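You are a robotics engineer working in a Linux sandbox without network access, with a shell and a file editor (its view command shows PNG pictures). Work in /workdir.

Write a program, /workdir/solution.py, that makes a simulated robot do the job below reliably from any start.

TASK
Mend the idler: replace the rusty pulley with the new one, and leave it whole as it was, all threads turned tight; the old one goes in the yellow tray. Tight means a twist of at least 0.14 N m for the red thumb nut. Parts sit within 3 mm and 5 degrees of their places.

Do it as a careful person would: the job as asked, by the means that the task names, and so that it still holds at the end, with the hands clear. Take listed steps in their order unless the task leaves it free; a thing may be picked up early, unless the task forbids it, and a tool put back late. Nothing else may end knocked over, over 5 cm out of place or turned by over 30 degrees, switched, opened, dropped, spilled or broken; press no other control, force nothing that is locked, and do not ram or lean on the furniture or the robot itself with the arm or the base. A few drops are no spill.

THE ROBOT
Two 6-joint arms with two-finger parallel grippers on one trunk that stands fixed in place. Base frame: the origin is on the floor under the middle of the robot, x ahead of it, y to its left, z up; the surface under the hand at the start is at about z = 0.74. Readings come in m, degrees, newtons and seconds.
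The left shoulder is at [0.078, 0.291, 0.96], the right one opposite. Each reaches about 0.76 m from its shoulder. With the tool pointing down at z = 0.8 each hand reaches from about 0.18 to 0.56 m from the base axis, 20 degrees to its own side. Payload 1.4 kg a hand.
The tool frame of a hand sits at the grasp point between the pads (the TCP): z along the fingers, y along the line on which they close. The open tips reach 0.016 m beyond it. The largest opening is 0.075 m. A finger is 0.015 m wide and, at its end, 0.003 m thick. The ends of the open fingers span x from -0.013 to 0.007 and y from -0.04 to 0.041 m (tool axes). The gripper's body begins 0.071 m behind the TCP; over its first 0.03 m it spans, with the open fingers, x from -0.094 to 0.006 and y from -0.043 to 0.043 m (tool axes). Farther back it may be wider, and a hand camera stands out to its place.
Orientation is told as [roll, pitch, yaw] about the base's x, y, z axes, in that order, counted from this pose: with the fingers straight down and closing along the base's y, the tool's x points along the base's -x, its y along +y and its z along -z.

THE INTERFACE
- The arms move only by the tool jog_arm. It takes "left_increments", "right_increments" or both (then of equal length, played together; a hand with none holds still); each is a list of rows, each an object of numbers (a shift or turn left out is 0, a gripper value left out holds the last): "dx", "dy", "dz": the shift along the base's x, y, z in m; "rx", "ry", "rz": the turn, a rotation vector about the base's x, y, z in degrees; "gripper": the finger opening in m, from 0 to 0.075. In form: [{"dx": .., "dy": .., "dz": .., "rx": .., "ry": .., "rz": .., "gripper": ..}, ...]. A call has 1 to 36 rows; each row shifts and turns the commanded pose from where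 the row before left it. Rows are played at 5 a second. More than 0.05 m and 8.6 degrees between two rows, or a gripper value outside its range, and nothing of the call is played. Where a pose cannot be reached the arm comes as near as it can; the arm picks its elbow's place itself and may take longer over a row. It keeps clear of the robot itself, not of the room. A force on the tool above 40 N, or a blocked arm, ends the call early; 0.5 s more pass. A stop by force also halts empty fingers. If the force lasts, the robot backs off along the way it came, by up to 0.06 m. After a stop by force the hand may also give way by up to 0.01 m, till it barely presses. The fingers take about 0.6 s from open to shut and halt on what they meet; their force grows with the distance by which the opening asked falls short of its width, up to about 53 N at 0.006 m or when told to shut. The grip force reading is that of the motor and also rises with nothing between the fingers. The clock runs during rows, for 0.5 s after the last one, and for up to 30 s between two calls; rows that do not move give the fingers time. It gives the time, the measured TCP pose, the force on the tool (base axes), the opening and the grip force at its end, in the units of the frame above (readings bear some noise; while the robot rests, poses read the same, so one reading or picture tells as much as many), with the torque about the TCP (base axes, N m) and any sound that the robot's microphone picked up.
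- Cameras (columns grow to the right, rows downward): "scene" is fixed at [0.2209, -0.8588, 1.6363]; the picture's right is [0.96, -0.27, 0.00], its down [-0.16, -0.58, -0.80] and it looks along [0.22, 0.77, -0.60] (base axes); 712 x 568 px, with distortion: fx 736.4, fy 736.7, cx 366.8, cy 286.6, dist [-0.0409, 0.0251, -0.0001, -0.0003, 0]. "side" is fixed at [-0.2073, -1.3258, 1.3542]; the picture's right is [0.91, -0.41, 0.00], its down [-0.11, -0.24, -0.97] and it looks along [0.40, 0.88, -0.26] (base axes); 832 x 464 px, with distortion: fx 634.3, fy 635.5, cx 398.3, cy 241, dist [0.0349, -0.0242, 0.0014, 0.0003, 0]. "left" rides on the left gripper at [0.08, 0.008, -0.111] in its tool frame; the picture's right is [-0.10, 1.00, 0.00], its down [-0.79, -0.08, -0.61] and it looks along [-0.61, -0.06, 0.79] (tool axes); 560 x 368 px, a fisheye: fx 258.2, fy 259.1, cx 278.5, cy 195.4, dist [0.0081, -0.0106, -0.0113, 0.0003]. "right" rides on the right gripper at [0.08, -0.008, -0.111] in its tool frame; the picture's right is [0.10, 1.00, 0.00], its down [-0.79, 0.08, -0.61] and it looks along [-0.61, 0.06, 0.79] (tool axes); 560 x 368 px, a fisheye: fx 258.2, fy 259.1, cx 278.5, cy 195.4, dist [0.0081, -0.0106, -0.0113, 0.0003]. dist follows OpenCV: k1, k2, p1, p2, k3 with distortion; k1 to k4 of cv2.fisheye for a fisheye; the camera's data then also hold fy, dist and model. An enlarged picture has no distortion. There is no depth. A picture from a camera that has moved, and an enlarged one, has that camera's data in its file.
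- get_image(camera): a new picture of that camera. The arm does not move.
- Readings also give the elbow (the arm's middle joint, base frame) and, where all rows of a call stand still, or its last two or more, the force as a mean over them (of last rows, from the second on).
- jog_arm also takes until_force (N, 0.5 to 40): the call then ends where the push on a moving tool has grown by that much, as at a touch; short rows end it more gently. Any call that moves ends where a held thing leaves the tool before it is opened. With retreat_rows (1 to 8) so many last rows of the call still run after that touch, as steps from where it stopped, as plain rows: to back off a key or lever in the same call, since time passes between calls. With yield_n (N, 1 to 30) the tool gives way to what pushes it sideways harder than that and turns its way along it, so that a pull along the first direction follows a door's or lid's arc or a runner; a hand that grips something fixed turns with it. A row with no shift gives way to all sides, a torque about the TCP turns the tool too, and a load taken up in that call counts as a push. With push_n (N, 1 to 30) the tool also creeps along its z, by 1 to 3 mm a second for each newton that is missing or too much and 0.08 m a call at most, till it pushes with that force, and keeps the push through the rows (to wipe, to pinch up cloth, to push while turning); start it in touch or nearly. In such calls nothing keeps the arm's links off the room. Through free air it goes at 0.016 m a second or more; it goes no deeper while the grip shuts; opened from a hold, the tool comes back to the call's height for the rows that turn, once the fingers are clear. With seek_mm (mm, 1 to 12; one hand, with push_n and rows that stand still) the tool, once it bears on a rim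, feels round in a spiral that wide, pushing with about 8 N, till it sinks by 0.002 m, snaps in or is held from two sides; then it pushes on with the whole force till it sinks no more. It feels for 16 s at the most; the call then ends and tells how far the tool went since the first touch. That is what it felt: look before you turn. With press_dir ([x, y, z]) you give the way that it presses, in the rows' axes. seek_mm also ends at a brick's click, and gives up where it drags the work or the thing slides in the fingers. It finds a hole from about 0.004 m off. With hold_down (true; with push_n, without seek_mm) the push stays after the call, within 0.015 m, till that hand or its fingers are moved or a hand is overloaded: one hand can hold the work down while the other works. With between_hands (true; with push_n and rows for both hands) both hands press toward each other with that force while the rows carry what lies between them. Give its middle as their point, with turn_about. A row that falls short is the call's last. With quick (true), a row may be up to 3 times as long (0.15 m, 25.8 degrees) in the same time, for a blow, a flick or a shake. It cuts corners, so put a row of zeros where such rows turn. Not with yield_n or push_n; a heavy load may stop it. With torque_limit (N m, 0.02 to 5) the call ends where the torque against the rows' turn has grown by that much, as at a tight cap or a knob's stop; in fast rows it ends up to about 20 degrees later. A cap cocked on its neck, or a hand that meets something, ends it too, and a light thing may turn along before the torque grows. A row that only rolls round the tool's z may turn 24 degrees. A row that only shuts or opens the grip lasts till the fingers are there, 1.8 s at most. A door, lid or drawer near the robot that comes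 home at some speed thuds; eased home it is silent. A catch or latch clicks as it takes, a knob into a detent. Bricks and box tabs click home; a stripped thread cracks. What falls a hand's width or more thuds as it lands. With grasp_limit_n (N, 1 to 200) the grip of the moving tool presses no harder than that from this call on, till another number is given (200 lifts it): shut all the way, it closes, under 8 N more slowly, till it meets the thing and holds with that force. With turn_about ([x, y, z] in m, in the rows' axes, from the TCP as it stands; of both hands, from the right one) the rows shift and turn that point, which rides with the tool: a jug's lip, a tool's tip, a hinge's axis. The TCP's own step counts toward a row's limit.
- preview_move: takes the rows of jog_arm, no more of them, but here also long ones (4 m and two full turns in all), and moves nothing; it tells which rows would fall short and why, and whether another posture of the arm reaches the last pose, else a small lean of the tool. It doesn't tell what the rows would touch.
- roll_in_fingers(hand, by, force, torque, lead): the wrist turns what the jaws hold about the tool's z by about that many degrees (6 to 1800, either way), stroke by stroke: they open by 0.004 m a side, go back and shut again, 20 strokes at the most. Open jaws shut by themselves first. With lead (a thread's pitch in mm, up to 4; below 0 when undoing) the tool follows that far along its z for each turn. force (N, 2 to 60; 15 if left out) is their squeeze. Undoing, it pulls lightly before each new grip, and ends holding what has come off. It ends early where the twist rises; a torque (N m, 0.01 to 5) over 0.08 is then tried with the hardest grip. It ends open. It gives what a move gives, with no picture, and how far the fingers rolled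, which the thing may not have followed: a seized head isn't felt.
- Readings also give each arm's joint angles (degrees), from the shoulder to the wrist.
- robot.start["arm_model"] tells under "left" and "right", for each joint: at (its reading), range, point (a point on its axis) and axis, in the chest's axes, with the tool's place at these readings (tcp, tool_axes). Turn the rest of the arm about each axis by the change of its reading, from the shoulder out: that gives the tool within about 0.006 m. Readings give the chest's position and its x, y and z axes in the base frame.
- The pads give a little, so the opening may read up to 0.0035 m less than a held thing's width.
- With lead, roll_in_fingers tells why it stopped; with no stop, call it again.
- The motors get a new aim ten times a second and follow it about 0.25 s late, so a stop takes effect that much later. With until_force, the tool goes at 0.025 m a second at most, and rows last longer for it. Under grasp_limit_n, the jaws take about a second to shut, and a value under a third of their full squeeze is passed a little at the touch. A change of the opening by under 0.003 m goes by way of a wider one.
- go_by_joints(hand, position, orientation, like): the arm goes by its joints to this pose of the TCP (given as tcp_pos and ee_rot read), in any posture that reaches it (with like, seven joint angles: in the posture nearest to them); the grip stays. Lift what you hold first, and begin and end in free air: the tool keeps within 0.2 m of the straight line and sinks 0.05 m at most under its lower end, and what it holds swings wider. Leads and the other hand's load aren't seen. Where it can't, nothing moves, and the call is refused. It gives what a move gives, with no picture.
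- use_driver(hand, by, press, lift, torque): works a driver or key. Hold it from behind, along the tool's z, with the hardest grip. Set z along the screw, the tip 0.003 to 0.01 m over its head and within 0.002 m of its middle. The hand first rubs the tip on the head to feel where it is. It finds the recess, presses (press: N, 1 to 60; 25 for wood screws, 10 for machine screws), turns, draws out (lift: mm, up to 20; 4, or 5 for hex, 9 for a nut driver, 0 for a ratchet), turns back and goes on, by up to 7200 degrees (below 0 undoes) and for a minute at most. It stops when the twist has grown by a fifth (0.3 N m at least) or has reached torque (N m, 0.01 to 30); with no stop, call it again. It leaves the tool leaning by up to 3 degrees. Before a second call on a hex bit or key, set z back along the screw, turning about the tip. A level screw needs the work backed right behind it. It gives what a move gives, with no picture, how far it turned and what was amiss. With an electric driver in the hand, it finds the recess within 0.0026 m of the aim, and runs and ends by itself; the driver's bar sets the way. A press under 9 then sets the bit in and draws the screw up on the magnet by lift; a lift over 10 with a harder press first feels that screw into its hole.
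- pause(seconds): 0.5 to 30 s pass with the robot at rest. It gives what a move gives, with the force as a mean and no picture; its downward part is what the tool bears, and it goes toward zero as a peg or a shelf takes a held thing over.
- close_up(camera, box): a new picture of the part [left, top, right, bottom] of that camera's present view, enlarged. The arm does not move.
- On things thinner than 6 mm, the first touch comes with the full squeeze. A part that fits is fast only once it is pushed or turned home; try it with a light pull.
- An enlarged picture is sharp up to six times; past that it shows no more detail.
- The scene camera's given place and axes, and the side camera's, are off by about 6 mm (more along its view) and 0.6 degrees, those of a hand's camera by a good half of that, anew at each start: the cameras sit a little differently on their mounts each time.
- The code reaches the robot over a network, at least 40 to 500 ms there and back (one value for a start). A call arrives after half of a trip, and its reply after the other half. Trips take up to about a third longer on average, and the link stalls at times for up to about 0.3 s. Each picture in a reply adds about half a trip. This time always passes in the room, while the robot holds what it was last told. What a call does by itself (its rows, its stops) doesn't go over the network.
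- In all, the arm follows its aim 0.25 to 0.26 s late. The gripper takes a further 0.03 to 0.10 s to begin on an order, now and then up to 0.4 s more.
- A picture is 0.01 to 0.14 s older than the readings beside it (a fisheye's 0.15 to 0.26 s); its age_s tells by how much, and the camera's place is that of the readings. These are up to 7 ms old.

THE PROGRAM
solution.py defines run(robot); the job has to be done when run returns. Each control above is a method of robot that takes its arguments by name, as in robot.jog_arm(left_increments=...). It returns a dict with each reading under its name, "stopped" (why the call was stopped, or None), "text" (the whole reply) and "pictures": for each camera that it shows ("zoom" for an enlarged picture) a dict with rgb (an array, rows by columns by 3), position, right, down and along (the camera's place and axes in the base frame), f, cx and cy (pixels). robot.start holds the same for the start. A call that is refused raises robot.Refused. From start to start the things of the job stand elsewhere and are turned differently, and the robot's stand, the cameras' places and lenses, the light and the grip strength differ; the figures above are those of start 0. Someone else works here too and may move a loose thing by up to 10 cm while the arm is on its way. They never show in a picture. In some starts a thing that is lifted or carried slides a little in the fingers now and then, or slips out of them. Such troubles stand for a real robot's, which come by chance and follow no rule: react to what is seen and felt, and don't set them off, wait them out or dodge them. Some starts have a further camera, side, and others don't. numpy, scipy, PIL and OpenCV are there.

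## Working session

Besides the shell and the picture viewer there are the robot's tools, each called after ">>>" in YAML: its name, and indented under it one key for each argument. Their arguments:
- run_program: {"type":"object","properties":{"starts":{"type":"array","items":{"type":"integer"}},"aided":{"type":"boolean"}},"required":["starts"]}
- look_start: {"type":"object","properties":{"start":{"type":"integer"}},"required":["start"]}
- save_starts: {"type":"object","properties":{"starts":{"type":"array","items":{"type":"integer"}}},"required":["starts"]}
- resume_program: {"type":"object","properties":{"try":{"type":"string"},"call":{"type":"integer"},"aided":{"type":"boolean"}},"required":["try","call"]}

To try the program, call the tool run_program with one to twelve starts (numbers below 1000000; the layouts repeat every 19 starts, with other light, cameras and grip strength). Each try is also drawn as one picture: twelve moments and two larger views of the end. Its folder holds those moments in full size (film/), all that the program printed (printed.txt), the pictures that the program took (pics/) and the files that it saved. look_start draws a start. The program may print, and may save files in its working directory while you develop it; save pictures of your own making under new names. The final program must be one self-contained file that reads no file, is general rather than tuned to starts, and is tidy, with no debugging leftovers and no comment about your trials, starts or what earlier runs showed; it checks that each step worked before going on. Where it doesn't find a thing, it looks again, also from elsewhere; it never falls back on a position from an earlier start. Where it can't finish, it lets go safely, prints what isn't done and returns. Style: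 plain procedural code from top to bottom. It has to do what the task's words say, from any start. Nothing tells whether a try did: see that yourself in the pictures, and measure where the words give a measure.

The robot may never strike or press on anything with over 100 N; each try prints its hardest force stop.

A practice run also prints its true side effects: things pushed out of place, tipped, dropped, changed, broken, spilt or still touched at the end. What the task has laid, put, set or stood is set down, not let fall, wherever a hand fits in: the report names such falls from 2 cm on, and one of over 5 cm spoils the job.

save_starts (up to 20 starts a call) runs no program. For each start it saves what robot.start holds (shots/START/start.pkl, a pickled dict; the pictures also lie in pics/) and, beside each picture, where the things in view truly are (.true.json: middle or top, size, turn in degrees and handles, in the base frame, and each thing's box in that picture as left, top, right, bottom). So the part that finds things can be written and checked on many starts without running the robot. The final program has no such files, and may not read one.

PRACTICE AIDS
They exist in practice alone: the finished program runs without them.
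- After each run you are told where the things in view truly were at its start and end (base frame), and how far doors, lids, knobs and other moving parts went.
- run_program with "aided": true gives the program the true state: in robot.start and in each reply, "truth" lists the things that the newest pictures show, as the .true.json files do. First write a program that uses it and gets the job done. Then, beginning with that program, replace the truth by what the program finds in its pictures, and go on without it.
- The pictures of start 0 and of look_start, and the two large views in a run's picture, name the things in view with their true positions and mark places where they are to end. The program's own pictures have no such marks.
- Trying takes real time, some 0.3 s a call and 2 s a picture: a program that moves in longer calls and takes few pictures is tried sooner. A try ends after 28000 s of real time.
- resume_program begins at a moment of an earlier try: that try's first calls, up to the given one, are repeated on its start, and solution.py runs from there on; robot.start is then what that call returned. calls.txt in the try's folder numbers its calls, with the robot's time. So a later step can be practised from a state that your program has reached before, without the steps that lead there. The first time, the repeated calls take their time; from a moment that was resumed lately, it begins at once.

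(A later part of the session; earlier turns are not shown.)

>>> run_program:
  starts: [57,59,60,61,62,63,68,69]
  aided: true

```text
start 57: the program ran to its end; ended at 689 s after 335 calls; force stops 0; side effects: none; picture: runs/021_start57/film.png
truly, at the start (base frame, m): pulley middle [0.34, 0.078, 0.747], turned 32.0 degrees; brass spacer middle [0.478, 0.08, 0.793], turned -90.0 degrees; pulley middle [0.478, 0.02, 0.793], turned -90.0 degrees; brass spacer middle [0.478, 0.02, 0.807], turned -90.0 degrees; idler bridge middle [0.478, 0.05, 0.819], turned -90.0 degrees; red thumb nut middle [0.478, 0.08, 0.83], turned -90.0 degrees; red thumb nut middle [0.478, 0.02, 0.83], turned -90.0 degrees; rusty pulley middle [0.478, 0.08, 0.807], turned -90.0 degrees; yellow tray top [0.438, 0.25, 0.744], turned -90.0 degrees; yellow tray middle [0.438, 0.25, 0.752], turned -90.0 degrees
truly, at the end (base frame, m): pulley middle [0.478, 0.08, 0.807], turned 17.0 degrees; brass spacer middle [0.478, 0.08, 0.793], turned -90.0 degrees; pulley middle [0.478, 0.02, 0.793], turned -90.0 degrees; brass spacer middle [0.478, 0.02, 0.807], turned -90.0 degrees; idler bridge middle [0.478, 0.05, 0.819], turned -90.0 degrees; red thumb nut middle [0.478, 0.08, 0.837], turned -153.0 degrees; red thumb nut middle [0.478, 0.02, 0.837], turned -124.0 degrees; rusty pulley middle [0.426, 0.26, 0.751], turned -56.0 degrees; yellow tray top [0.439, 0.256, 0.744], turned -93.0 degrees; yellow tray middle [0.439, 0.256, 0.752], turned -93.0 degrees
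screw the first nut tight: it is not where it should be
The idler is mended.
cpu 36 s, pics 87

start 59: the program ran to its end; ended at 720 s after 442 calls; force stops 0; side effects: none; picture: runs/021_start59/film.png
truly, at the start (base frame, m): pulley middle [0.388, -0.131, 0.747], turned -104.0 degrees; brass spacer middle [0.478, -0.02, 0.793], turned -90.0 degrees; pulley middle [0.478, -0.08, 0.793], turned -90.0 degrees; brass spacer middle [0.478, -0.08, 0.807], turned -90.0 degrees; idler bridge middle [0.478, -0.05, 0.819], turned -90.0 degrees; red thumb nut middle [0.478, -0.02, 0.83], turned -90.0 degrees; red thumb nut middle [0.478, -0.08, 0.83], turned -90.0 degrees; rusty pulley middle [0.478, -0.02, 0.807], turned -90.0 degrees; yellow tray top [0.438, 0.15, 0.744], turned -90.0 degrees; yellow tray middle [0.438, 0.15, 0.752], turned -90.0 degrees; leaflet middle [0.68, 0.011, 0.873], turned -79.0 degrees
truly, at the end (base frame, m): pulley middle [0.478, -0.02, 0.807], turned 116.0 degrees; brass spacer middle [0.478, -0.02, 0.793], turned -90.0 degrees; pulley middle [0.478, -0.08, 0.793], turned -90.0 degrees; brass spacer middle [0.478, -0.08, 0.807], turned -90.0 degrees; idler bridge middle [0.478, -0.051, 0.819], turned -90.0 degrees; red thumb nut middle [0.478, -0.02, 0.837], turned -36.0 degrees; red thumb nut middle [0.478, -0.08, 0.837], turned -112.0 degrees; rusty pulley middle [0.444, 0.176, 0.751], turned 135.0 degrees; yellow tray top [0.44, 0.152, 0.744], turned -90.0 degrees; yellow tray middle [0.44, 0.152, 0.752], turned -90.0 degrees
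  [call 294] ached as far as the arm can: row 9 (row 9: the arm would meet the other arm; short by 0.005 m and 6.0 degrees)
put the new pulley on: the arm did not get there (out of reach)
The idler is mended.
cpu 59 s, pics 133

start 60: the program ran to its end; ended at 940 s after 552 calls; force stops 0; side effects: none; picture: runs/021_start60/film.png
truly, at the start (base frame, m): pulley middle [0.362, -0.103, 0.747], turned -129.0 degrees; brass spacer middle [0.478, 0.08, 0.793], turned -90.0 degrees; pulley middle [0.478, 0.02, 0.793], turned -90.0 degrees; brass spacer middle [0.478, 0.02, 0.807], turned -90.0 degrees; idler bridge middle [0.478, 0.05, 0.819], turned -90.0 degrees; red thumb nut middle [0.478, 0.08, 0.83], turned -90.0 degrees; red thumb nut middle [0.478, 0.02, 0.83], turned -90.0 degrees; rusty pulley middle [0.478, 0.08, 0.807], turned -90.0 degrees; yellow tray top [0.438, 0.25, 0.744], turned -90.0 degrees; yellow tray middle [0.438, 0.25, 0.752], turned -90.0 degrees; leaflet middle [0.704, 0.047, 0.873], turned -103.0 degrees
truly, at the end (base frame, m): pulley middle [0.478, 0.08, 0.807], turned -117.0 degrees; brass spacer middle [0.478, 0.08, 0.793], turned -90.0 degrees; pulley middle [0.478, 0.02, 0.793], turned -90.0 degrees; brass spacer middle [0.478, 0.02, 0.807], turned -90.0 degrees; idler bridge middle [0.478, 0.05, 0.819], turned -90.0 degrees; red thumb nut middle [0.478, 0.08, 0.837], turned -66.0 degrees; red thumb nut middle [0.41, -0.063, 0.752], turned 2.0 degrees; rusty pulley middle [0.438, 0.253, 0.751], turned -52.0 degrees; yellow tray top [0.439, 0.25, 0.744], turned -90.0 degrees; yellow tray middle [0.439, 0.25, 0.752], turned -90.0 degrees
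put the bridge on: something is in the way of the fingers
put the bridge on: something is in the way of the fingers
screw the second nut tight: it is not where it should be
screw the second nut tight: it is not where it should be
Stopped: the step failed again and again. Not done: screw the second nut tight, see that the rusty pulley is in the tray.
cpu 78 s, pics 168

start 61: the program ran to its end; ended at 306 s after 150 calls; force stops 0; side effects: none; picture: runs/021_start61/film.png
truly, at the start (base frame, m): pulley middle [0.388, -0.273, 0.747], turned 52.0 degrees; brass spacer middle [0.478, -0.07, 0.793], turned -90.0 degrees; pulley middle [0.478, -0.13, 0.793], turned -90.0 degrees; brass spacer middle [0.478, -0.13, 0.807], turned -90.0 degrees; idler bridge middle [0.478, -0.1, 0.819], turned -90.0 degrees; red thumb nut middle [0.478, -0.07, 0.83], turned -90.0 degrees; red thumb nut middle [0.478, -0.13, 0.83], turned -90.0 degrees; rusty pulley middle [0.478, -0.07, 0.807], turned -90.0 degrees; yellow tray top [0.438, 0.1, 0.744], turned -90.0 degrees; yellow tray middle [0.438, 0.1, 0.752], turned -90.0 degrees
truly, at the end (base frame, m): pulley middle [0.388, -0.273, 0.747], turned 52.0 degrees; brass spacer middle [0.478, -0.07, 0.793], turned -90.0 degrees; pulley middle [0.478, -0.13, 0.793], turned -90.0 degrees; brass spacer middle [0.478, -0.13, 0.807], turned -90.0 degrees; idler bridge middle [0.478, -0.1, 0.819], turned -90.0 degrees; red thumb nut middle [0.714, -0.145, 0.752], turned -42.0 degrees; red thumb nut middle [0.478, -0.13, 0.83], turned -90.0 degrees; rusty pulley middle [0.478, -0.07, 0.807], turned -90.0 degrees; yellow tray top [0.438, 0.1, 0.744], turned -90.0 degrees; yellow tray middle [0.438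, 0.1, 0.752], turned -90.0 degrees
take the first nut off: no hand gets at it
take the first nut off: no hand gets at it
take the first nut off: no hand gets at it
take the first nut off: no hand gets at it
take the first nut off: no hand gets at it
take the first nut off: no hand gets at it
take the first nut off: no hand gets at it
n the tray, put the new pulley on, put the bridge on, screw the first nut tight, screw the second nut tight, see that the rusty pulley is in the tray.
cpu 37 s, pics 64

start 62: the program ran to its end; ended at 511 s after 314 calls; force stops 0; side effects: none; picture: runs/021_start62/film.png
truly, at the start (base frame, m): pulley middle [0.428, -0.176, 0.747], turned -45.0 degrees; brass spacer middle [0.478, -0.02, 0.793], turned -90.0 degrees; pulley middle [0.478, -0.08, 0.793], turned -90.0 degrees; brass spacer middle [0.478, -0.08, 0.807], turned -90.0 degrees; idler bridge middle [0.478, -0.05, 0.819], turned -90.0 degrees; red thumb nut middle [0.478, -0.02, 0.83], turned -90.0 degrees; red thumb nut middle [0.478, -0.08, 0.83], turned -90.0 degrees; rusty pulley middle [0.478, -0.02, 0.807], turned -90.0 degrees; yellow tray top [0.438, 0.15, 0.744], turned -90.0 degrees; yellow tray middle [0.438, 0.15, 0.752], turned -90.0 degrees; leaflet middle [0.676, -0.068, 0.873], turned -99.0 degrees
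truly, at the end (base frame, m): pulley middle [0.478, -0.02, 0.807], turned -24.0 degrees; brass spacer middle [0.478, -0.02, 0.793], turned -90.0 degrees; pulley middle [0.478, -0.08, 0.793], turned -90.0 degrees; brass spacer middle [0.478, -0.08, 0.807], turned -90.0 degrees; idler bridge middle [0.478, -0.051, 0.819], turned -90.0 degrees; red thumb nut middle [0.478, -0.02, 0.837], turned -35.0 degrees; red thumb nut middle [0.478, -0.08, 0.836], turned -2.0 degrees; rusty pulley middle [0.43, 0.13, 0.751], turned -92.0 degrees; yellow tray top [0.438, 0.15, 0.744], turned -90.0 degrees; yellow tray middle [0.438, 0.15, 0.752], turned -90.0 degrees
The idler is mended.
cpu 32 s, pics 82

start 63: the program ran to its end; ended at 636 s after 384 calls; force stops 0; side effects: none; picture: runs/021_start63/film.png
truly, at the start (base frame, m): pulley middle [0.368, 0.113, 0.747], turned 29.0 degrees; brass spacer middle [0.478, 0.08, 0.793], turned -90.0 degrees; pulley middle [0.478, 0.02, 0.793], turned -90.0 degrees; brass spacer middle [0.478, 0.02, 0.807], turned -90.0 degrees; idler bridge middle [0.478, 0.05, 0.819], turned -90.0 degrees; red thumb nut middle [0.478, 0.08, 0.83], turned -90.0 degrees; red thumb nut middle [0.478, 0.02, 0.83], turned -90.0 degrees; rusty pulley middle [0.478, 0.08, 0.807], turned -90.0 degrees; yellow tray top [0.438, 0.25, 0.744], turned -90.0 degrees; yellow tray middle [0.438, 0.25, 0.752], turned -90.0 degrees
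truly, at the end (base frame, m): pulley middle [0.478, 0.08, 0.807], turned 9.0 degrees; brass spacer middle [0.478, 0.08, 0.793], turned -90.0 degrees; pulley middle [0.478, 0.02, 0.793], turned -90.0 degrees; brass spacer middle [0.478, 0.02, 0.807], turned -90.0 degrees; idler bridge middle [0.284, 0.151, 0.745], turned -177.0 degrees; red thumb nut middle [0.378, 0.064, 0.752], turned -116.0 degrees; red thumb nut middle [0.346, 0.012, 0.747], turned -111.0 degrees; rusty pulley middle [0.451, 0.25, 0.751], turned -54.0 degrees; yellow tray top [0.439, 0.25, 0.744], turned -90.0 degrees; yellow tray middle [0.439, 0.25, 0.752], turned -90.0 degrees
put the new pulley on: it is not where it should be
put the bridge on: no hand gets at it
put the bridge on: no hand gets at it
put the bridge on: no hand gets at it
put the bridge on: no hand gets at it
put the bridge on: no hand gets at it
put the bridge on: no hand gets at it
 failed again and again. Not done: put the bridge on, screw the first nut tight, screw the second nut tight, see that the rusty pulley is in the tray.
cpu 53 s, pics 122

start 68: the program ran to its end; ended at 673 s after 387 calls; force stops 0; side effects: none; picture: runs/021_start68/film.png
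truly, at the start (base frame, m): pulley middle [0.509, -0.203, 0.747], turned 2.0 degrees; brass spacer middle [0.478, -0.02, 0.793], turned -90.0 degrees; pulley middle [0.478, -0.08, 0.793], turned -90.0 degrees; brass spacer middle [0.478, -0.08, 0.807], turned -90.0 degrees; idler bridge middle [0.478, -0.05, 0.819], turned -90.0 degrees; red thumb nut middle [0.478, -0.02, 0.83], turned -90.0 degrees; red thumb nut middle [0.478, -0.08, 0.83], turned -90.0 degrees; rusty pulley middle [0.478, -0.02, 0.807], turned -90.0 degrees; yellow tray top [0.359, -0.059, 0.744], turned 93.0 degrees; yellow tray middle [0.359, -0.059, 0.752], turned 93.0 degrees
truly, at the end (base frame, m): pulley middle [0.479, -0.02, 0.807], turned 38.0 degrees; brass spacer middle [0.478, -0.02, 0.793], turned -90.0 degrees; pulley middle [0.478, -0.08, 0.793], turned -90.0 degrees; brass spacer middle [0.478, -0.08, 0.807], turned -90.0 degrees; idler bridge middle [0.478, -0.051, 0.819], turned -90.0 degrees; red thumb nut middle [0.786, 0.49, 0.752], turned 31.0 degrees; red thumb nut middle [0.478, -0.02, 0.837], turned 117.0 degrees; rusty pulley middle [0.357, -0.059, 0.751], turned -90.0 degrees; yellow tray top [0.359, -0.059, 0.744], turned 93.0 degrees; yellow tray middle [0.359, -0.059, 0.752], turned 93.0 degrees
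take the second nut off: the hand does not fit there
screw the first nut tight: it is not where it should be
screw the second nut tight: it is not where it should be
Stopped: the thumb nut is not found. Not done: screw the second nut tight, see that the rusty pulley is in the tray.
cpu 48 s, pics 111

start 69: the program ran to its end; ended at 681 s after 401 calls; force stops 0; side effects: none; picture: runs/021_start69/film.png
truly, at the start (base frame, m): pulley middle [0.354, -0.03, 0.747], turned -173.0 degrees; brass spacer middle [0.478, -0.02, 0.793], turned -90.0 degrees; pulley middle [0.478, -0.08, 0.793], turned -90.0 degrees; brass spacer middle [0.478, -0.08, 0.807], turned -90.0 degrees; idler bridge middle [0.478, -0.05, 0.819], turned -90.0 degrees; red thumb nut middle [0.478, -0.02, 0.83], turned -90.0 degrees; red thumb nut middle [0.478, -0.08, 0.83], turned -90.0 degrees; rusty pulley middle [0.478, -0.02, 0.807], turned -90.0 degrees; yellow tray top [0.438, 0.15, 0.744], turned -90.0 degrees; yellow tray middle [0.438, 0.15, 0.752], turned -90.0 degrees
truly, at the end (base frame, m): pulley middle [0.478, -0.02, 0.807], turned -174.0 degrees; brass spacer middle [0.478, -0.02, 0.793], turned -90.0 degrees; pulley middle [0.478, -0.08, 0.793], turned -90.0 degrees; brass spacer middle [0.478, -0.08, 0.807], turned -90.0 degrees; idler bridge middle [0.478, -0.051, 0.819], turned -90.0 degrees; red thumb nut middle [0.478, -0.02, 0.837], turned -43.0 degrees; red thumb nut middle [0.478, -0.08, 0.837], turned -64.0 degrees; rusty pulley middle [0.443, 0.154, 0.751], turned -78.0 degrees; yellow tray top [0.44, 0.151, 0.744], turned -90.0 degrees; yellow tray middle [0.44, 0.151, 0.752], turned -90.0 degrees
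put the bridge on: the fingers did not close on it
put the bridge on: it sits too far askew in the fingers
The idler is mended.
cpu 50 s, pics 118
```

```bash
cd /workdir; ls; ls src dev runs | head -120; wc -l src/*.py
```

```text
dev
m1.png
m2.png
pics
runs
shots
solution.py
src
start0
truth_summary.py
dev:
004_start3.pkl
004_start5.pkl
006_start14.pkl
006_start4.pkl
006_start7.pkl
an1.py
an2.py
ba0.pkl
ba0.py
ba1.pkl
ba1.py
ba2.pkl
ba2.py
base.py
calls.py
ctl.py
drop.py
e1.py
e2.py
e3.py
e4.py
e5.py
e6.py
ed.py
edg.py
fba.py
fing.py
full.py
g1.pkl
g1.py
g2.py
g3.py
g4.pkl
g4.py
g5.py
g6.py
g7.py
g8.py
h1.py
h2.py
h3.py
h4.py
h5.py
h6.py
h7.py
h8.py
h9.py
k1.py
k10.py
k11.py
k12.py
k13.py
k14.py
k15.py
k16.py
k2.py
k3.py
k4.py
k5.py
k6.py
k7.py
k8.py
k9.py
lg.sh
lu.py
mk.sh
mont.py
mv.py
new.py
o176.png
o185.png
o188.png
ov.py
reach.py
rect.py
sl.py
src_old1
t1.py
tr.py
tri.py
tt.py
vis.py
wrap.py
x1.py
x1h.py
x2.py
x20.py
x3.py
x4.py

runs:
002_start0
003_start14
004_start3
004_start5
005_start0
005_start1
005_start10
005_start11
005_start2
005_start3
005_start4
005_start5
005_start6
005_start7
005_start8
005_start9
006_start14
006_start4
006_start7
007_start7
008_start7
009_start7
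010_start7
011_start7
012_start7
013_start20
013_start21
  163 src/a_core.py
  107 src/b_models.py
  120 src/c_vision.py
  256 src/d_motion.py
  209 src/e_idler.py
  153 src/f_loose.py
  100 src/g_plan.py
  162 src/h_handle.py
  101 src/i_nuts.py
   95 src/y_job.py
 1466 total
```

```bash
cd /workdir; cat src/a_core.py src/b_models.py src/c_vision.py
```

```text
"""Replaces the rusty pulley of the idler with the new one.

Lengths are in millimetres and angles in degrees; the robot's metres appear only where it is called.
Places are in the idler's frame: the origin is on the table under its middle, x runs along its rail,
y towards the robot and z up. Each arm learns its own joint errors from pictures of the idler.
"""
from types import SimpleNamespace

import cv2
import numpy as np
from scipy.optimize import least_squares
from scipy.spatial import ConvexHull

ORIGIN = np.zeros(3)
UP = np.array([0.0, 0.0, 1.0])
LEVEL = np.eye(3)
FINGERS_DOWN = np.diag([-1.0, 1.0, -1.0])
MOVING_JOINTS = [0, 1, 3, 4, 5, 6]
TABLE_HEIGHT = 740.0


# ---------------------------------------------------------------- geometry

def turn(vector):
    return cv2.Rodrigues(np.radians(np.asarray(vector, float)))[0]


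def turn_vector(rotation):
    return np.degrees(cv2.Rodrigues(np.ascontiguousarray(rotation))[0].ravel())


def yawed(angle):
    return turn([0, 0, angle])


def heading(vector):
    return np.degrees(np.arctan2(vector[1], vector[0]))


def wrapped(angle, period=360):
    return (angle + period / 2) % period - period / 2


def length(vector):
    return np.linalg.norm(vector, axis=-1)


def pose(rotation, place=(0, 0, 0)):
    frame = np.eye(4)
    frame[:3, :3], frame[:3, 3] = rotation, place
    return frame


def inverse(frame):
    return pose(frame[:3, :3].T, -frame[:3, :3].T @ frame[:3, 3])


def apply(frame, points):
    return np.asarray(points, float) @ frame[:3, :3].T + frame[:3, 3]


def shifted(frame, shift):
    return pose(frame[:3, :3], frame[:3, 3] + shift)


def lean(frame):
    """The angle between a frame's z and the vertical."""
    return np.degrees(np.arccos(np.clip(frame[2, 2], -1, 1)))


def close_to(frame, other, distance, angle):
    """Whether two poses, whatever their heights, differ by less than this."""
    return length((frame - other)[:2, 3]) < distance and length(turn_vector(frame[:3, :3] @ other[:3, :3].T)) < angle


def rotation_from(columns):
    left, _, right = np.linalg.svd(np.array(columns, float).T)
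    return left @ right


def corners(half_x, half_y, bottom, top):
    return np.array([[x, y, z] for x in (-half_x, half_x) for y in (-half_y, half_y) for z in (bottom, top)], float)


# A solid is convex and given by its faces: rows of outward normal and offset.

def block(half_x, half_y, bottom, top, radius=0.0, x=0.0):
    angle = np.radians(np.arange(16) * 22.5)
    cos, sin = np.cos(angle), np.sin(angle)
    offset = cos * x + abs(cos) * (half_x - radius) + abs(sin) * (half_y - radius) + radius
    return np.vstack([np.c_[cos, sin, 0 * cos, offset], [0, 0, 1, top], [0, 0, -1, -bottom]])


def drum(radius, bottom, top, x=0.0):
    return block(radius, radius, bottom, top, radius, x)


def hull(points):
    return ConvexHull(points).equations * [1, 1, 1, -1]


def placed(solids, frame):
    normals = [solid[:, :3] @ frame[:3, :3].T for solid in solids]
    return [np.c_[normal, solid[:, 3] + normal @ frame[:3, 3]] for normal, solid in zip(normals, solids)]


def distance_to(solids, points):
    return np.min([(points @ solid[:, :3].T - solid[:, 3]).max(1) for solid in solids], axis=0)


def hidden(points, eye, solids):
    """Which of the points lie behind one of the solids."""
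    result = np.zeros(len(points), bool)
    for solid in solids:
        outside = points @ solid[:, :3].T - solid[:, 3] + 0.4
        rate = (eye - points) @ solid[:, :3].T
        crossing = -outside / np.where(abs(rate) < 1e-9, 1e-9, rate)
        result |= np.where(rate < 0, crossing, 0).max(1) < np.where(rate >= 0, crossing, 1).min(1).clip(None, 1)
    return result


# An outline is the edges that a thing shows to an eye: rows of point and direction.

NO_EDGE = np.zeros((0, 6))


def line(start, end, step=3.0):
    start, span = np.array(start, float), np.subtract(end, start)
    count = max(2, int(length(span) / step))
    along = (np.arange(count) + 0.5) / count
    return np.c_[start + along[:, None] * span, np.tile(span / length(span), (count, 1))]


def ring(radius, z, count, x=0.0, y=0.0, middle=0.0, span=360.0):
    angle = np.radians(middle + span * ((np.arange(count) + 0.5) / count - 0.5))
    cos, sin = np.cos(angle), np.sin(angle)
    return np.c_[x + radius * cos, y + radius * sin, z + 0 * cos, -sin, cos, 0 * cos]


def flanks(radius, bottom, top, eye, x=0.0):
    towards = eye[:2] - [x, 0]
    if length(towards) < 1.05 * radius:
        return NO_EDGE
    side = np.degrees(np.arccos(radius / length(towards)))
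    feet = [yawed(heading(towards) + s * side)[:, 0] * radius + [x, 0, 0] for s in (-1, 1)]
    return np.vstack([line(foot + bottom * UP, foot + top * UP, 1.5) for foot in feet])


def rounded_edge(start, end, radius, outward, eye):
    """The silhouette of a rounded edge, where the eye sees it as one."""
    start, end = np.array(start, float), np.array(end, float)
    normal = np.cross(end - start, eye - start)
    normal *= np.sign(normal @ outward) / length(normal)
    return line(start + radius * normal, end + radius * normal) if (normal * outward).min() > -0.05 else NO_EDGE


def rounded_rim(edges, radius, eye):
    """The silhouette of a rim that is rounded about these points of a ring."""
    normals = np.cross(edges[:, 3:], eye - edges[:, :3])
    normals *= (radius * np.sign((normals * edges[:, :3])[:, :2].sum(1)) / length(normals))[:, None]
    return edges + np.c_[normals, 0 * normals]


# ---------------------------------------------------------------- shapes

STUD_X = 30.0
STUD_TOP = 94.5
PULLEY_SEAT, BRIDGE_SEAT, NUT_SEAT = 60.0, 74.0, 83.0
PITCH = 1.0
THREAD = 6.4

TABLE_SOLID = block(1000, 1000, -30, 0)
IDLER_SOLIDS = [block(75, 29.9, 0, 10, 6), block(99.9, 9.6, 11.8, 30.8), block(47, 17, 11, 25, 2), block(49.7, 17.7, 32.4, 44.5, 6)]
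IDLER_SOLIDS += [drum(*size, x) for size in ((14.8, 46, 60), (7.5, 60, 72), (3, 72, STUD_TOP)) for x in (-STUD_X, STUD_X)]
IDLER_BOX = np.vstack([corners(100, 30, 0, 35), corners(40, 10, 80, 100)])


def idler_outline(eye):
    edges = [ring(1.5, 48.3, 8)]
    for s in (1, -1):
        for t in (1, -1):
            for z, up in ((13.45, -1), (29.2, 1)):
                edges.append(rounded_edge([s * 53, t * 8, z], [s * 99, t * 8, z], 2.07, [0, t, up], eye))
                edges.append(line([s * 99.9, t * 10, z + up * 0.5], [s * 99.9, t * 10, z - up * 3], 1))
            edges.append(line([s * 99.9, t * 4.5, 31.25], [s * 99.9, t * 8.5, 31.25], 1))
            edges.append(ring(1.5, 14.3, 10, s * 66.05, t * 21))
        edges.append(rounded_edge([-66, s * 29.6, 10.2], [66, s * 29.6, 10.2], 0.3, [0, s, 1], eye))
        edges.append(rounded_edge([s * 74.6, -22, 10.2], [s * 74.6, 22, 10.2], 0.3, [s, 0, 1], eye))
        edges.append(rounded_edge([-42, s * 18.07, 32.4], [42, s * 18.07, 32.4], 0, [0, s, -1], eye))
        edges.append(rounded_edge([s * 50.1, -12, 32.4], [s * 50.1, 12, 32.4], 0, [s, 0, -1], eye))
        edges.append(rounded_edge([-42, s * 17.3, 44.3], [42, s * 17.3, 44.3], 0.8, [0, s, 1], eye))
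        edges.append(rounded_edge([s * 49.3, -12, 44.3], [s * 49.3, 12, 44.3], 0.8, [s, 0, 1], eye))
        edges.append(flanks(2.95, 75, 93, eye, s * STUD_X))
        if s * eye[1] > 30:
            edges.append(line([-42, s * 18, 44.5], [42, s * 18, 44.5]))
        if s * eye[0] > 60:
            edges.append(line([s * 50, -12, 44.5], [s * 50, 12, 44.5]))
    return np.vstack(edges)


def nut_outline(eye):
    return np.vstack([ring(11.62, 13.75, 36), ring(11.85, 2.9, 36), flanks(12, 4, 13, eye), ring(3.9, 13.75, 12),
                      ring(6.5, 0, 24), ring(4, 0, 12), ring(6.8, 2.8, 12, middle=heading(eye), span=160)])


def pulley_outline(eye):
    near, side = heading(eye), np.sign(eye[2] - 7)
    return np.vstack([ring(7.65, 7 + 7 * side, 24), ring(4.85, 7 + 7 * side, 16),
                      rounded_rim(ring(13.25, 7 + 6.3 * side, 28, middle=near + 180, span=220), 0.7, eye),
                      rounded_rim(ring(13.25, 7 - 6.3 * side, 20, middle=near, span=190), 0.7, eye)])


def bridge_outline(eye):
    edges, side = [], np.sign(eye[2] - 4.5)
    for s in (1, -1):
        near = heading(eye - [s * STUD_X, 0, 0])
        edges += [ring(10.47, z, 24, s * STUD_X, middle=90 - s * 90, span=230) for z in (0.35, 8.65)]
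        edges += [line([-22, s * 9.02, z], [22, s * 9.02, z], 4) for z in (0.5, 8.4)]
        edges += [ring(3.47, 4.5 + 3.55 * side, 12, s * STUD_X, middle=near + 180, span=220),
                  ring(3.87, 4.5 + 4.15 * side, 5, s * STUD_X, middle=near, span=80), flanks(10.47, 2, 7, eye, s * STUD_X)]
    return np.vstack(edges)


# Of each loose thing: patch is half the area of its colour, grip how high over its foot the fingertips take it,
# play how far over its seat it may be and still count as put on, and leeway how far off its stud it may be and still slide on.

NUT = dict(name='thumb nut', colour='red', patch=(7, 7), round=True, threaded=True, width=23.8, height=14.0, grip=4.8, play=8.5,
           leeway=0.65, outline=nut_outline, solids=[drum(11.6, 2.8, 13.7), drum(6.2, 0.2, 3)], box=corners(12, 12, 0, 14))
PULLEY = dict(name='new pulley', colour='grey', patch=(8, 8), round=True, threaded=False, width=28.0, height=14.0, grip=4.5, play=2.0,
              leeway=0.45, outline=pulley_outline, solids=[drum(12, 0.5, 13.5), drum(13.5, 12.3, 13.9), drum(13.5, 0.1, 1.7)],
              box=corners(14, 14, 0, 14))
RUSTY = dict(PULLEY, name='rusty pulley', colour='rust')
BRIDGE = dict(name='bridge', colour='blue', patch=(36, 7), round=False, threaded=False, width=18.0, height=9.0, grip=3.8, play=2.0,
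              leeway=0.65, outline=bridge_outline, solids=[block(24, 9, 0.7, 8.3), drum(10.4, 0.7, 8.3, STUD_X), drum(10.4, 0.7, 8.3, -STUD_X)],
              box=corners(40.5, 10.5, 0, 9))
TRAY = dict(name='yellow tray', colour='yellow', patch=(52, 42), round=False, height=25.0,
            solids=[block(55, 45, 0, 3)] + [block(2, 45, 0, 25, x=x) for x in (-53, 53)]
            + placed([block(2, 55, 0, 25, x=y) for y in (-43, 43)], pose(yawed(90))))
TRAY_BULK = hull(np.vstack([corners(51, 41, 0, 1), corners(54.5, 44.5, 23, 25)]))
TRAY_FLOOR = 4.0


def hand_points(opening):
    """Points on the outside of the fingers, the gripper's body and its camera."""
    half = opening / 2
    sections = [[(7, half + 3, 14.5), (-4, half + 3, 14.5), (-4, half, 14.5), (7, half, 14.5)],
                [(7, half + 8, -14), (-30, half + 8, -14), (-30, half, -14), (7, half, -14)],
                [(7, 45, -71), (-94, 45, -71), (-94, 0, -71), (7, 0, -71)],
                [(100, 28, -88), (55, 28, -88), (55, 0, -88), (100, 0, -88)]]
    edges = [line(a, b, 4) for near, far in zip(sections, sections[1:3]) for a, b in zip(near, far)]
    edges += [line(a, b, 6) for section in sections for a, b in zip(section, section[1:] + section[:1])]
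    points = np.vstack(edges)[:, :3]
    return np.vstack([points, points * [1, -1, 1]])


def finger_solids(opening):
    tip = np.array([[x, y, 15] for x in (8, -5) for y in (-1, 4)])
    waist = np.array([[x, y, -14] for x in (8, -31) for y in (-1, 9)])
    root = np.array([[x, y, -70] for x in (8, -95) for y in (-1, 34)])
    return [hull((np.vstack([waist, end]) + [0, opening / 2, 0]) * [1, s, 1]) for end in (tip, root) for s in (1, -1)]


def finger_outline(opening):
    spine = np.array([[6.6, 3.94, 8], [6.61, 7.74, -13.48], [6.91, 18.61, -40]])
    pad = np.array([[5, 0, 13.44], [-4.13, 0, 13.44], [-16.61, 0.02, -0.28], [-31.67, 1.02, -17]])
    pieces = zip([*spine[:2], *pad[:3]], [*spine[1:], *pad[1:]], (0.9, 0.6, 0.8, 0.9, 0.9))
    edges = np.vstack([line(a + 0.1 * (b - a), a + share * (b - a), 1.2) for a, b, share in pieces])
    return np.vstack([(edges + [0, opening / 2, 0, 0, 0, 0]) * [1, s, 1, 1, s, 1] for s in (1, -1)])


# ---------------------------------------------------------------- pictures

def camera_pose(picture):
    return pose(rotation_from([picture['right'], picture['down'], picture['along']]), np.multiply(picture['position'], 1000))


def pixels(picture, points):
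    """Where points, given in the camera's frame, lie in the picture."""
    flat = points[..., :2] / np.maximum(points[..., 2:], 1e-3)
    if 'dist' in picture:
        radius, k = np.maximum(length(flat), 1e-9)[..., None], picture['dist']
        if picture['model'] == 'fisheye':
            angle = np.arctan(radius)
            flat = flat / radius * angle * np.polyval([*k[3::-1], 1], angle ** 2)
        else:
            flat = flat * np.polyval([k[1], k[0], 1], np.minimum(radius, 1) ** 2)
    return flat * [picture['f'], picture.get('fy', picture['f'])] + [picture['cx'] - 0.5, picture['cy'] - 0.5]


def inside(picture, spots, margin=4):
    return (spots.min(-1) > margin) & (spots < np.subtract(picture['rgb'].shape[1::-1], margin + 1)).all(-1)


def tones(picture):
    if 'tones' not in picture:
        picture['tones'] = cv2.GaussianBlur(16 * np.sqrt(picture['rgb'].astype('f4')), (0, 0), 0.7)
    return picture['tones']


def shown_edges(picture, shape, frame, screens):
    """The edges of a shape, posed in the camera's frame, that the picture shows: points, pixels and normals."""
    eye = inverse(frame)[:3, 3]
    edges = shape.outline(eye)
    edges = edges[~hidden(edges[:, :3], eye, shape.solids + placed(screens, inverse(frame)))]
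    seen = apply(frame, edges[:, :3])
    spots = pixels(picture, seen)
    run = pixels(picture, apply(frame, edges[:, :3] + 0.1 * edges[:, 3:])) - spots
    normals = run[:, ::-1] * [1, -1] / np.maximum(length(run), 1e-9)[:, None]
    keep = inside(picture, spots) & (seen[:, 2] > 20)
    return edges[keep, :3], spots[keep], normals[keep]


def nearest_edges(picture, spots, normals, reach):
    """How far along its normal each spot lies from the best edge within reach, and how strong that is."""
    steps = np.arange(-reach - 1, reach + 1.01, 0.5)
    profile = 0
    for aside in (-1.5, 0, 1.5):
        grid = (spots + aside * normals[:, ::-1] * [-1, 1])[:, None] + steps[:, None] * normals[:, None]
        profile += cv2.remap(tones(picture), grid.astype('f4'), None, cv2.INTER_CUBIC, borderMode=cv2.BORDER_REPLICATE) / 3
    slope = length(profile[:, 2:] - profile[:, :-2])
    before, here, after, steps = slope[:, :-2], slope[:, 1:-1], slope[:, 2:], steps[2:-2]
    peaks = here * ((here >= after) & (here > before))
    best = np.arange(len(spots)), (peaks * np.exp(-0.5 * (steps / reach) ** 2)).argmax(1)
    fraction = 0.25 * (before - after)[best] / np.minimum((before - 2 * here + after)[best], -1e-6)
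    return steps[best[1]] + fraction, peaks[best]


def fit_edges(picture, shape, frame, spread, screens=(), reaches=(2.0, 1.3, 0.8, 0.5, 0.4), expected=None):
    """Refines a shape's pose in the camera's frame; gives it and the share of its edges that were found.

    The pose is held near the expected one by six spreads: shifts and turns along the shape's own axes.
    """
    expected = frame if expected is None else expected
    stiffness = np.array(spread, float) ** -2
    scale = picture['f'] / frame[2, 3]
    close = max(0.8, 0.14 * scale)
    for reach in reaches:
        reach = max(2.0, reach * scale)
        points, spots, normals = shown_edges(picture, shape, frame, screens)
        if len(points) < 20:
            return frame, 0.0
        misses, strengths = nearest_edges(picture, spots, normals, reach)
        seen = apply(frame, points)
        pull = np.c_[normals, -(normals * seen[:, :2]).sum(1) / seen[:, 2]] * (picture['f'] / seen[:, 2:]) @ frame[:3, :3]
        slopes, misses = np.c_[pull, np.radians(np.cross(points, pull))][strengths > 4], misses[strengths > 4]
        strayed = inverse(expected) @ frame
        strayed, step = np.r_[strayed[:3, 3], turn_vector(strayed[:3, :3])], np.zeros(6)
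        for width in np.geomspace(reach, max(close / 2, reach / 5), 6):
            weights = 0.3 / (width ** 2 + (misses - slopes @ step) ** 2)
            step = np.linalg.solve(slopes.T @ (weights[:, None] * slopes) + np.diag(stiffness),
                                   slopes.T @ (weights * misses) - stiffness * strayed)
        frame = frame @ pose(turn(step[3:]), step[:3])
    return frame, (abs(misses - slopes @ step) < close).sum() / len(points)


def edge_maps(picture, shrink, border):
    """How much of an edge there is at each place of the shrunk picture, for eight directions."""
    small = cv2.GaussianBlur(cv2.resize(tones(picture), None, fx=shrink, fy=shrink, interpolation=cv2.INTER_AREA), (0, 0), 0.7)
    down, across = np.gradient(small, axis=(0, 1))
    slopes = np.array([length(across * np.cos(angle) + down * np.sin(angle)) for angle in np.arange(8) * np.pi / 8])
    return np.pad((slopes - np.roll(slopes, 4, 0)).clip(0) / (slopes + 6), [(0, 0), (border, border + 1), (border, border + 1)])


def match_shape(picture, shape, guesses, within, spread, screens=(), grain=1.0, finalists=4):
    """Slides each guessed pose across the picture by up to so many millimetres and refines the best ones."""
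    shrink = min(1.0, guesses[0][2, 3] / picture['f'] / grain)
    border = int(within / grain)
    maps, ranked = edge_maps(picture, shrink, border), []
    for guess in guesses:
        _, spots, normals = shown_edges(picture, shape, guess, screens)
        if len(spots) < 20:
            continue
        cells = ((spots + 0.5) * shrink).astype(int)
        ways = np.round(np.arctan2(normals[:, 1], normals[:, 0]) * 8 / np.pi).astype(int) % 8
        score = sum(maps[way, row:row + 2 * border + 1, column:column + 2 * border + 1] for way, (column, row) in zip(ways, cells))
        _, top, _, cell = cv2.minMaxLoc(score)
        slide = (np.array(cell) - border) / shrink / picture['f'] * guess[2, 3]
        ranked.append((top / (len(spots) + 10), shifted(guess, [*slide, 0])))
    ranked.sort(key=lambda entry: -entry[0])
    reaches = np.array([2.0, 1.5, 1.0, 0.7, 0.5, 0.4]) * grain
    fits = [fit_edges(picture, shape, frame, spread, screens, reaches) for _, frame in ranked[:finalists]]
    best = max(fits, key=lambda entry: entry[1], default=(guesses[0], 0.0))
    return max(best, fit_edges(picture, shape, best[0], spread, screens, reaches), key=lambda entry: entry[1])


def deeper(frame, depth):
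    """The same pose moved along the camera's line of sight."""
    return shifted(frame, frame[:3, 3] * depth / length(frame[:3, 3]))
```

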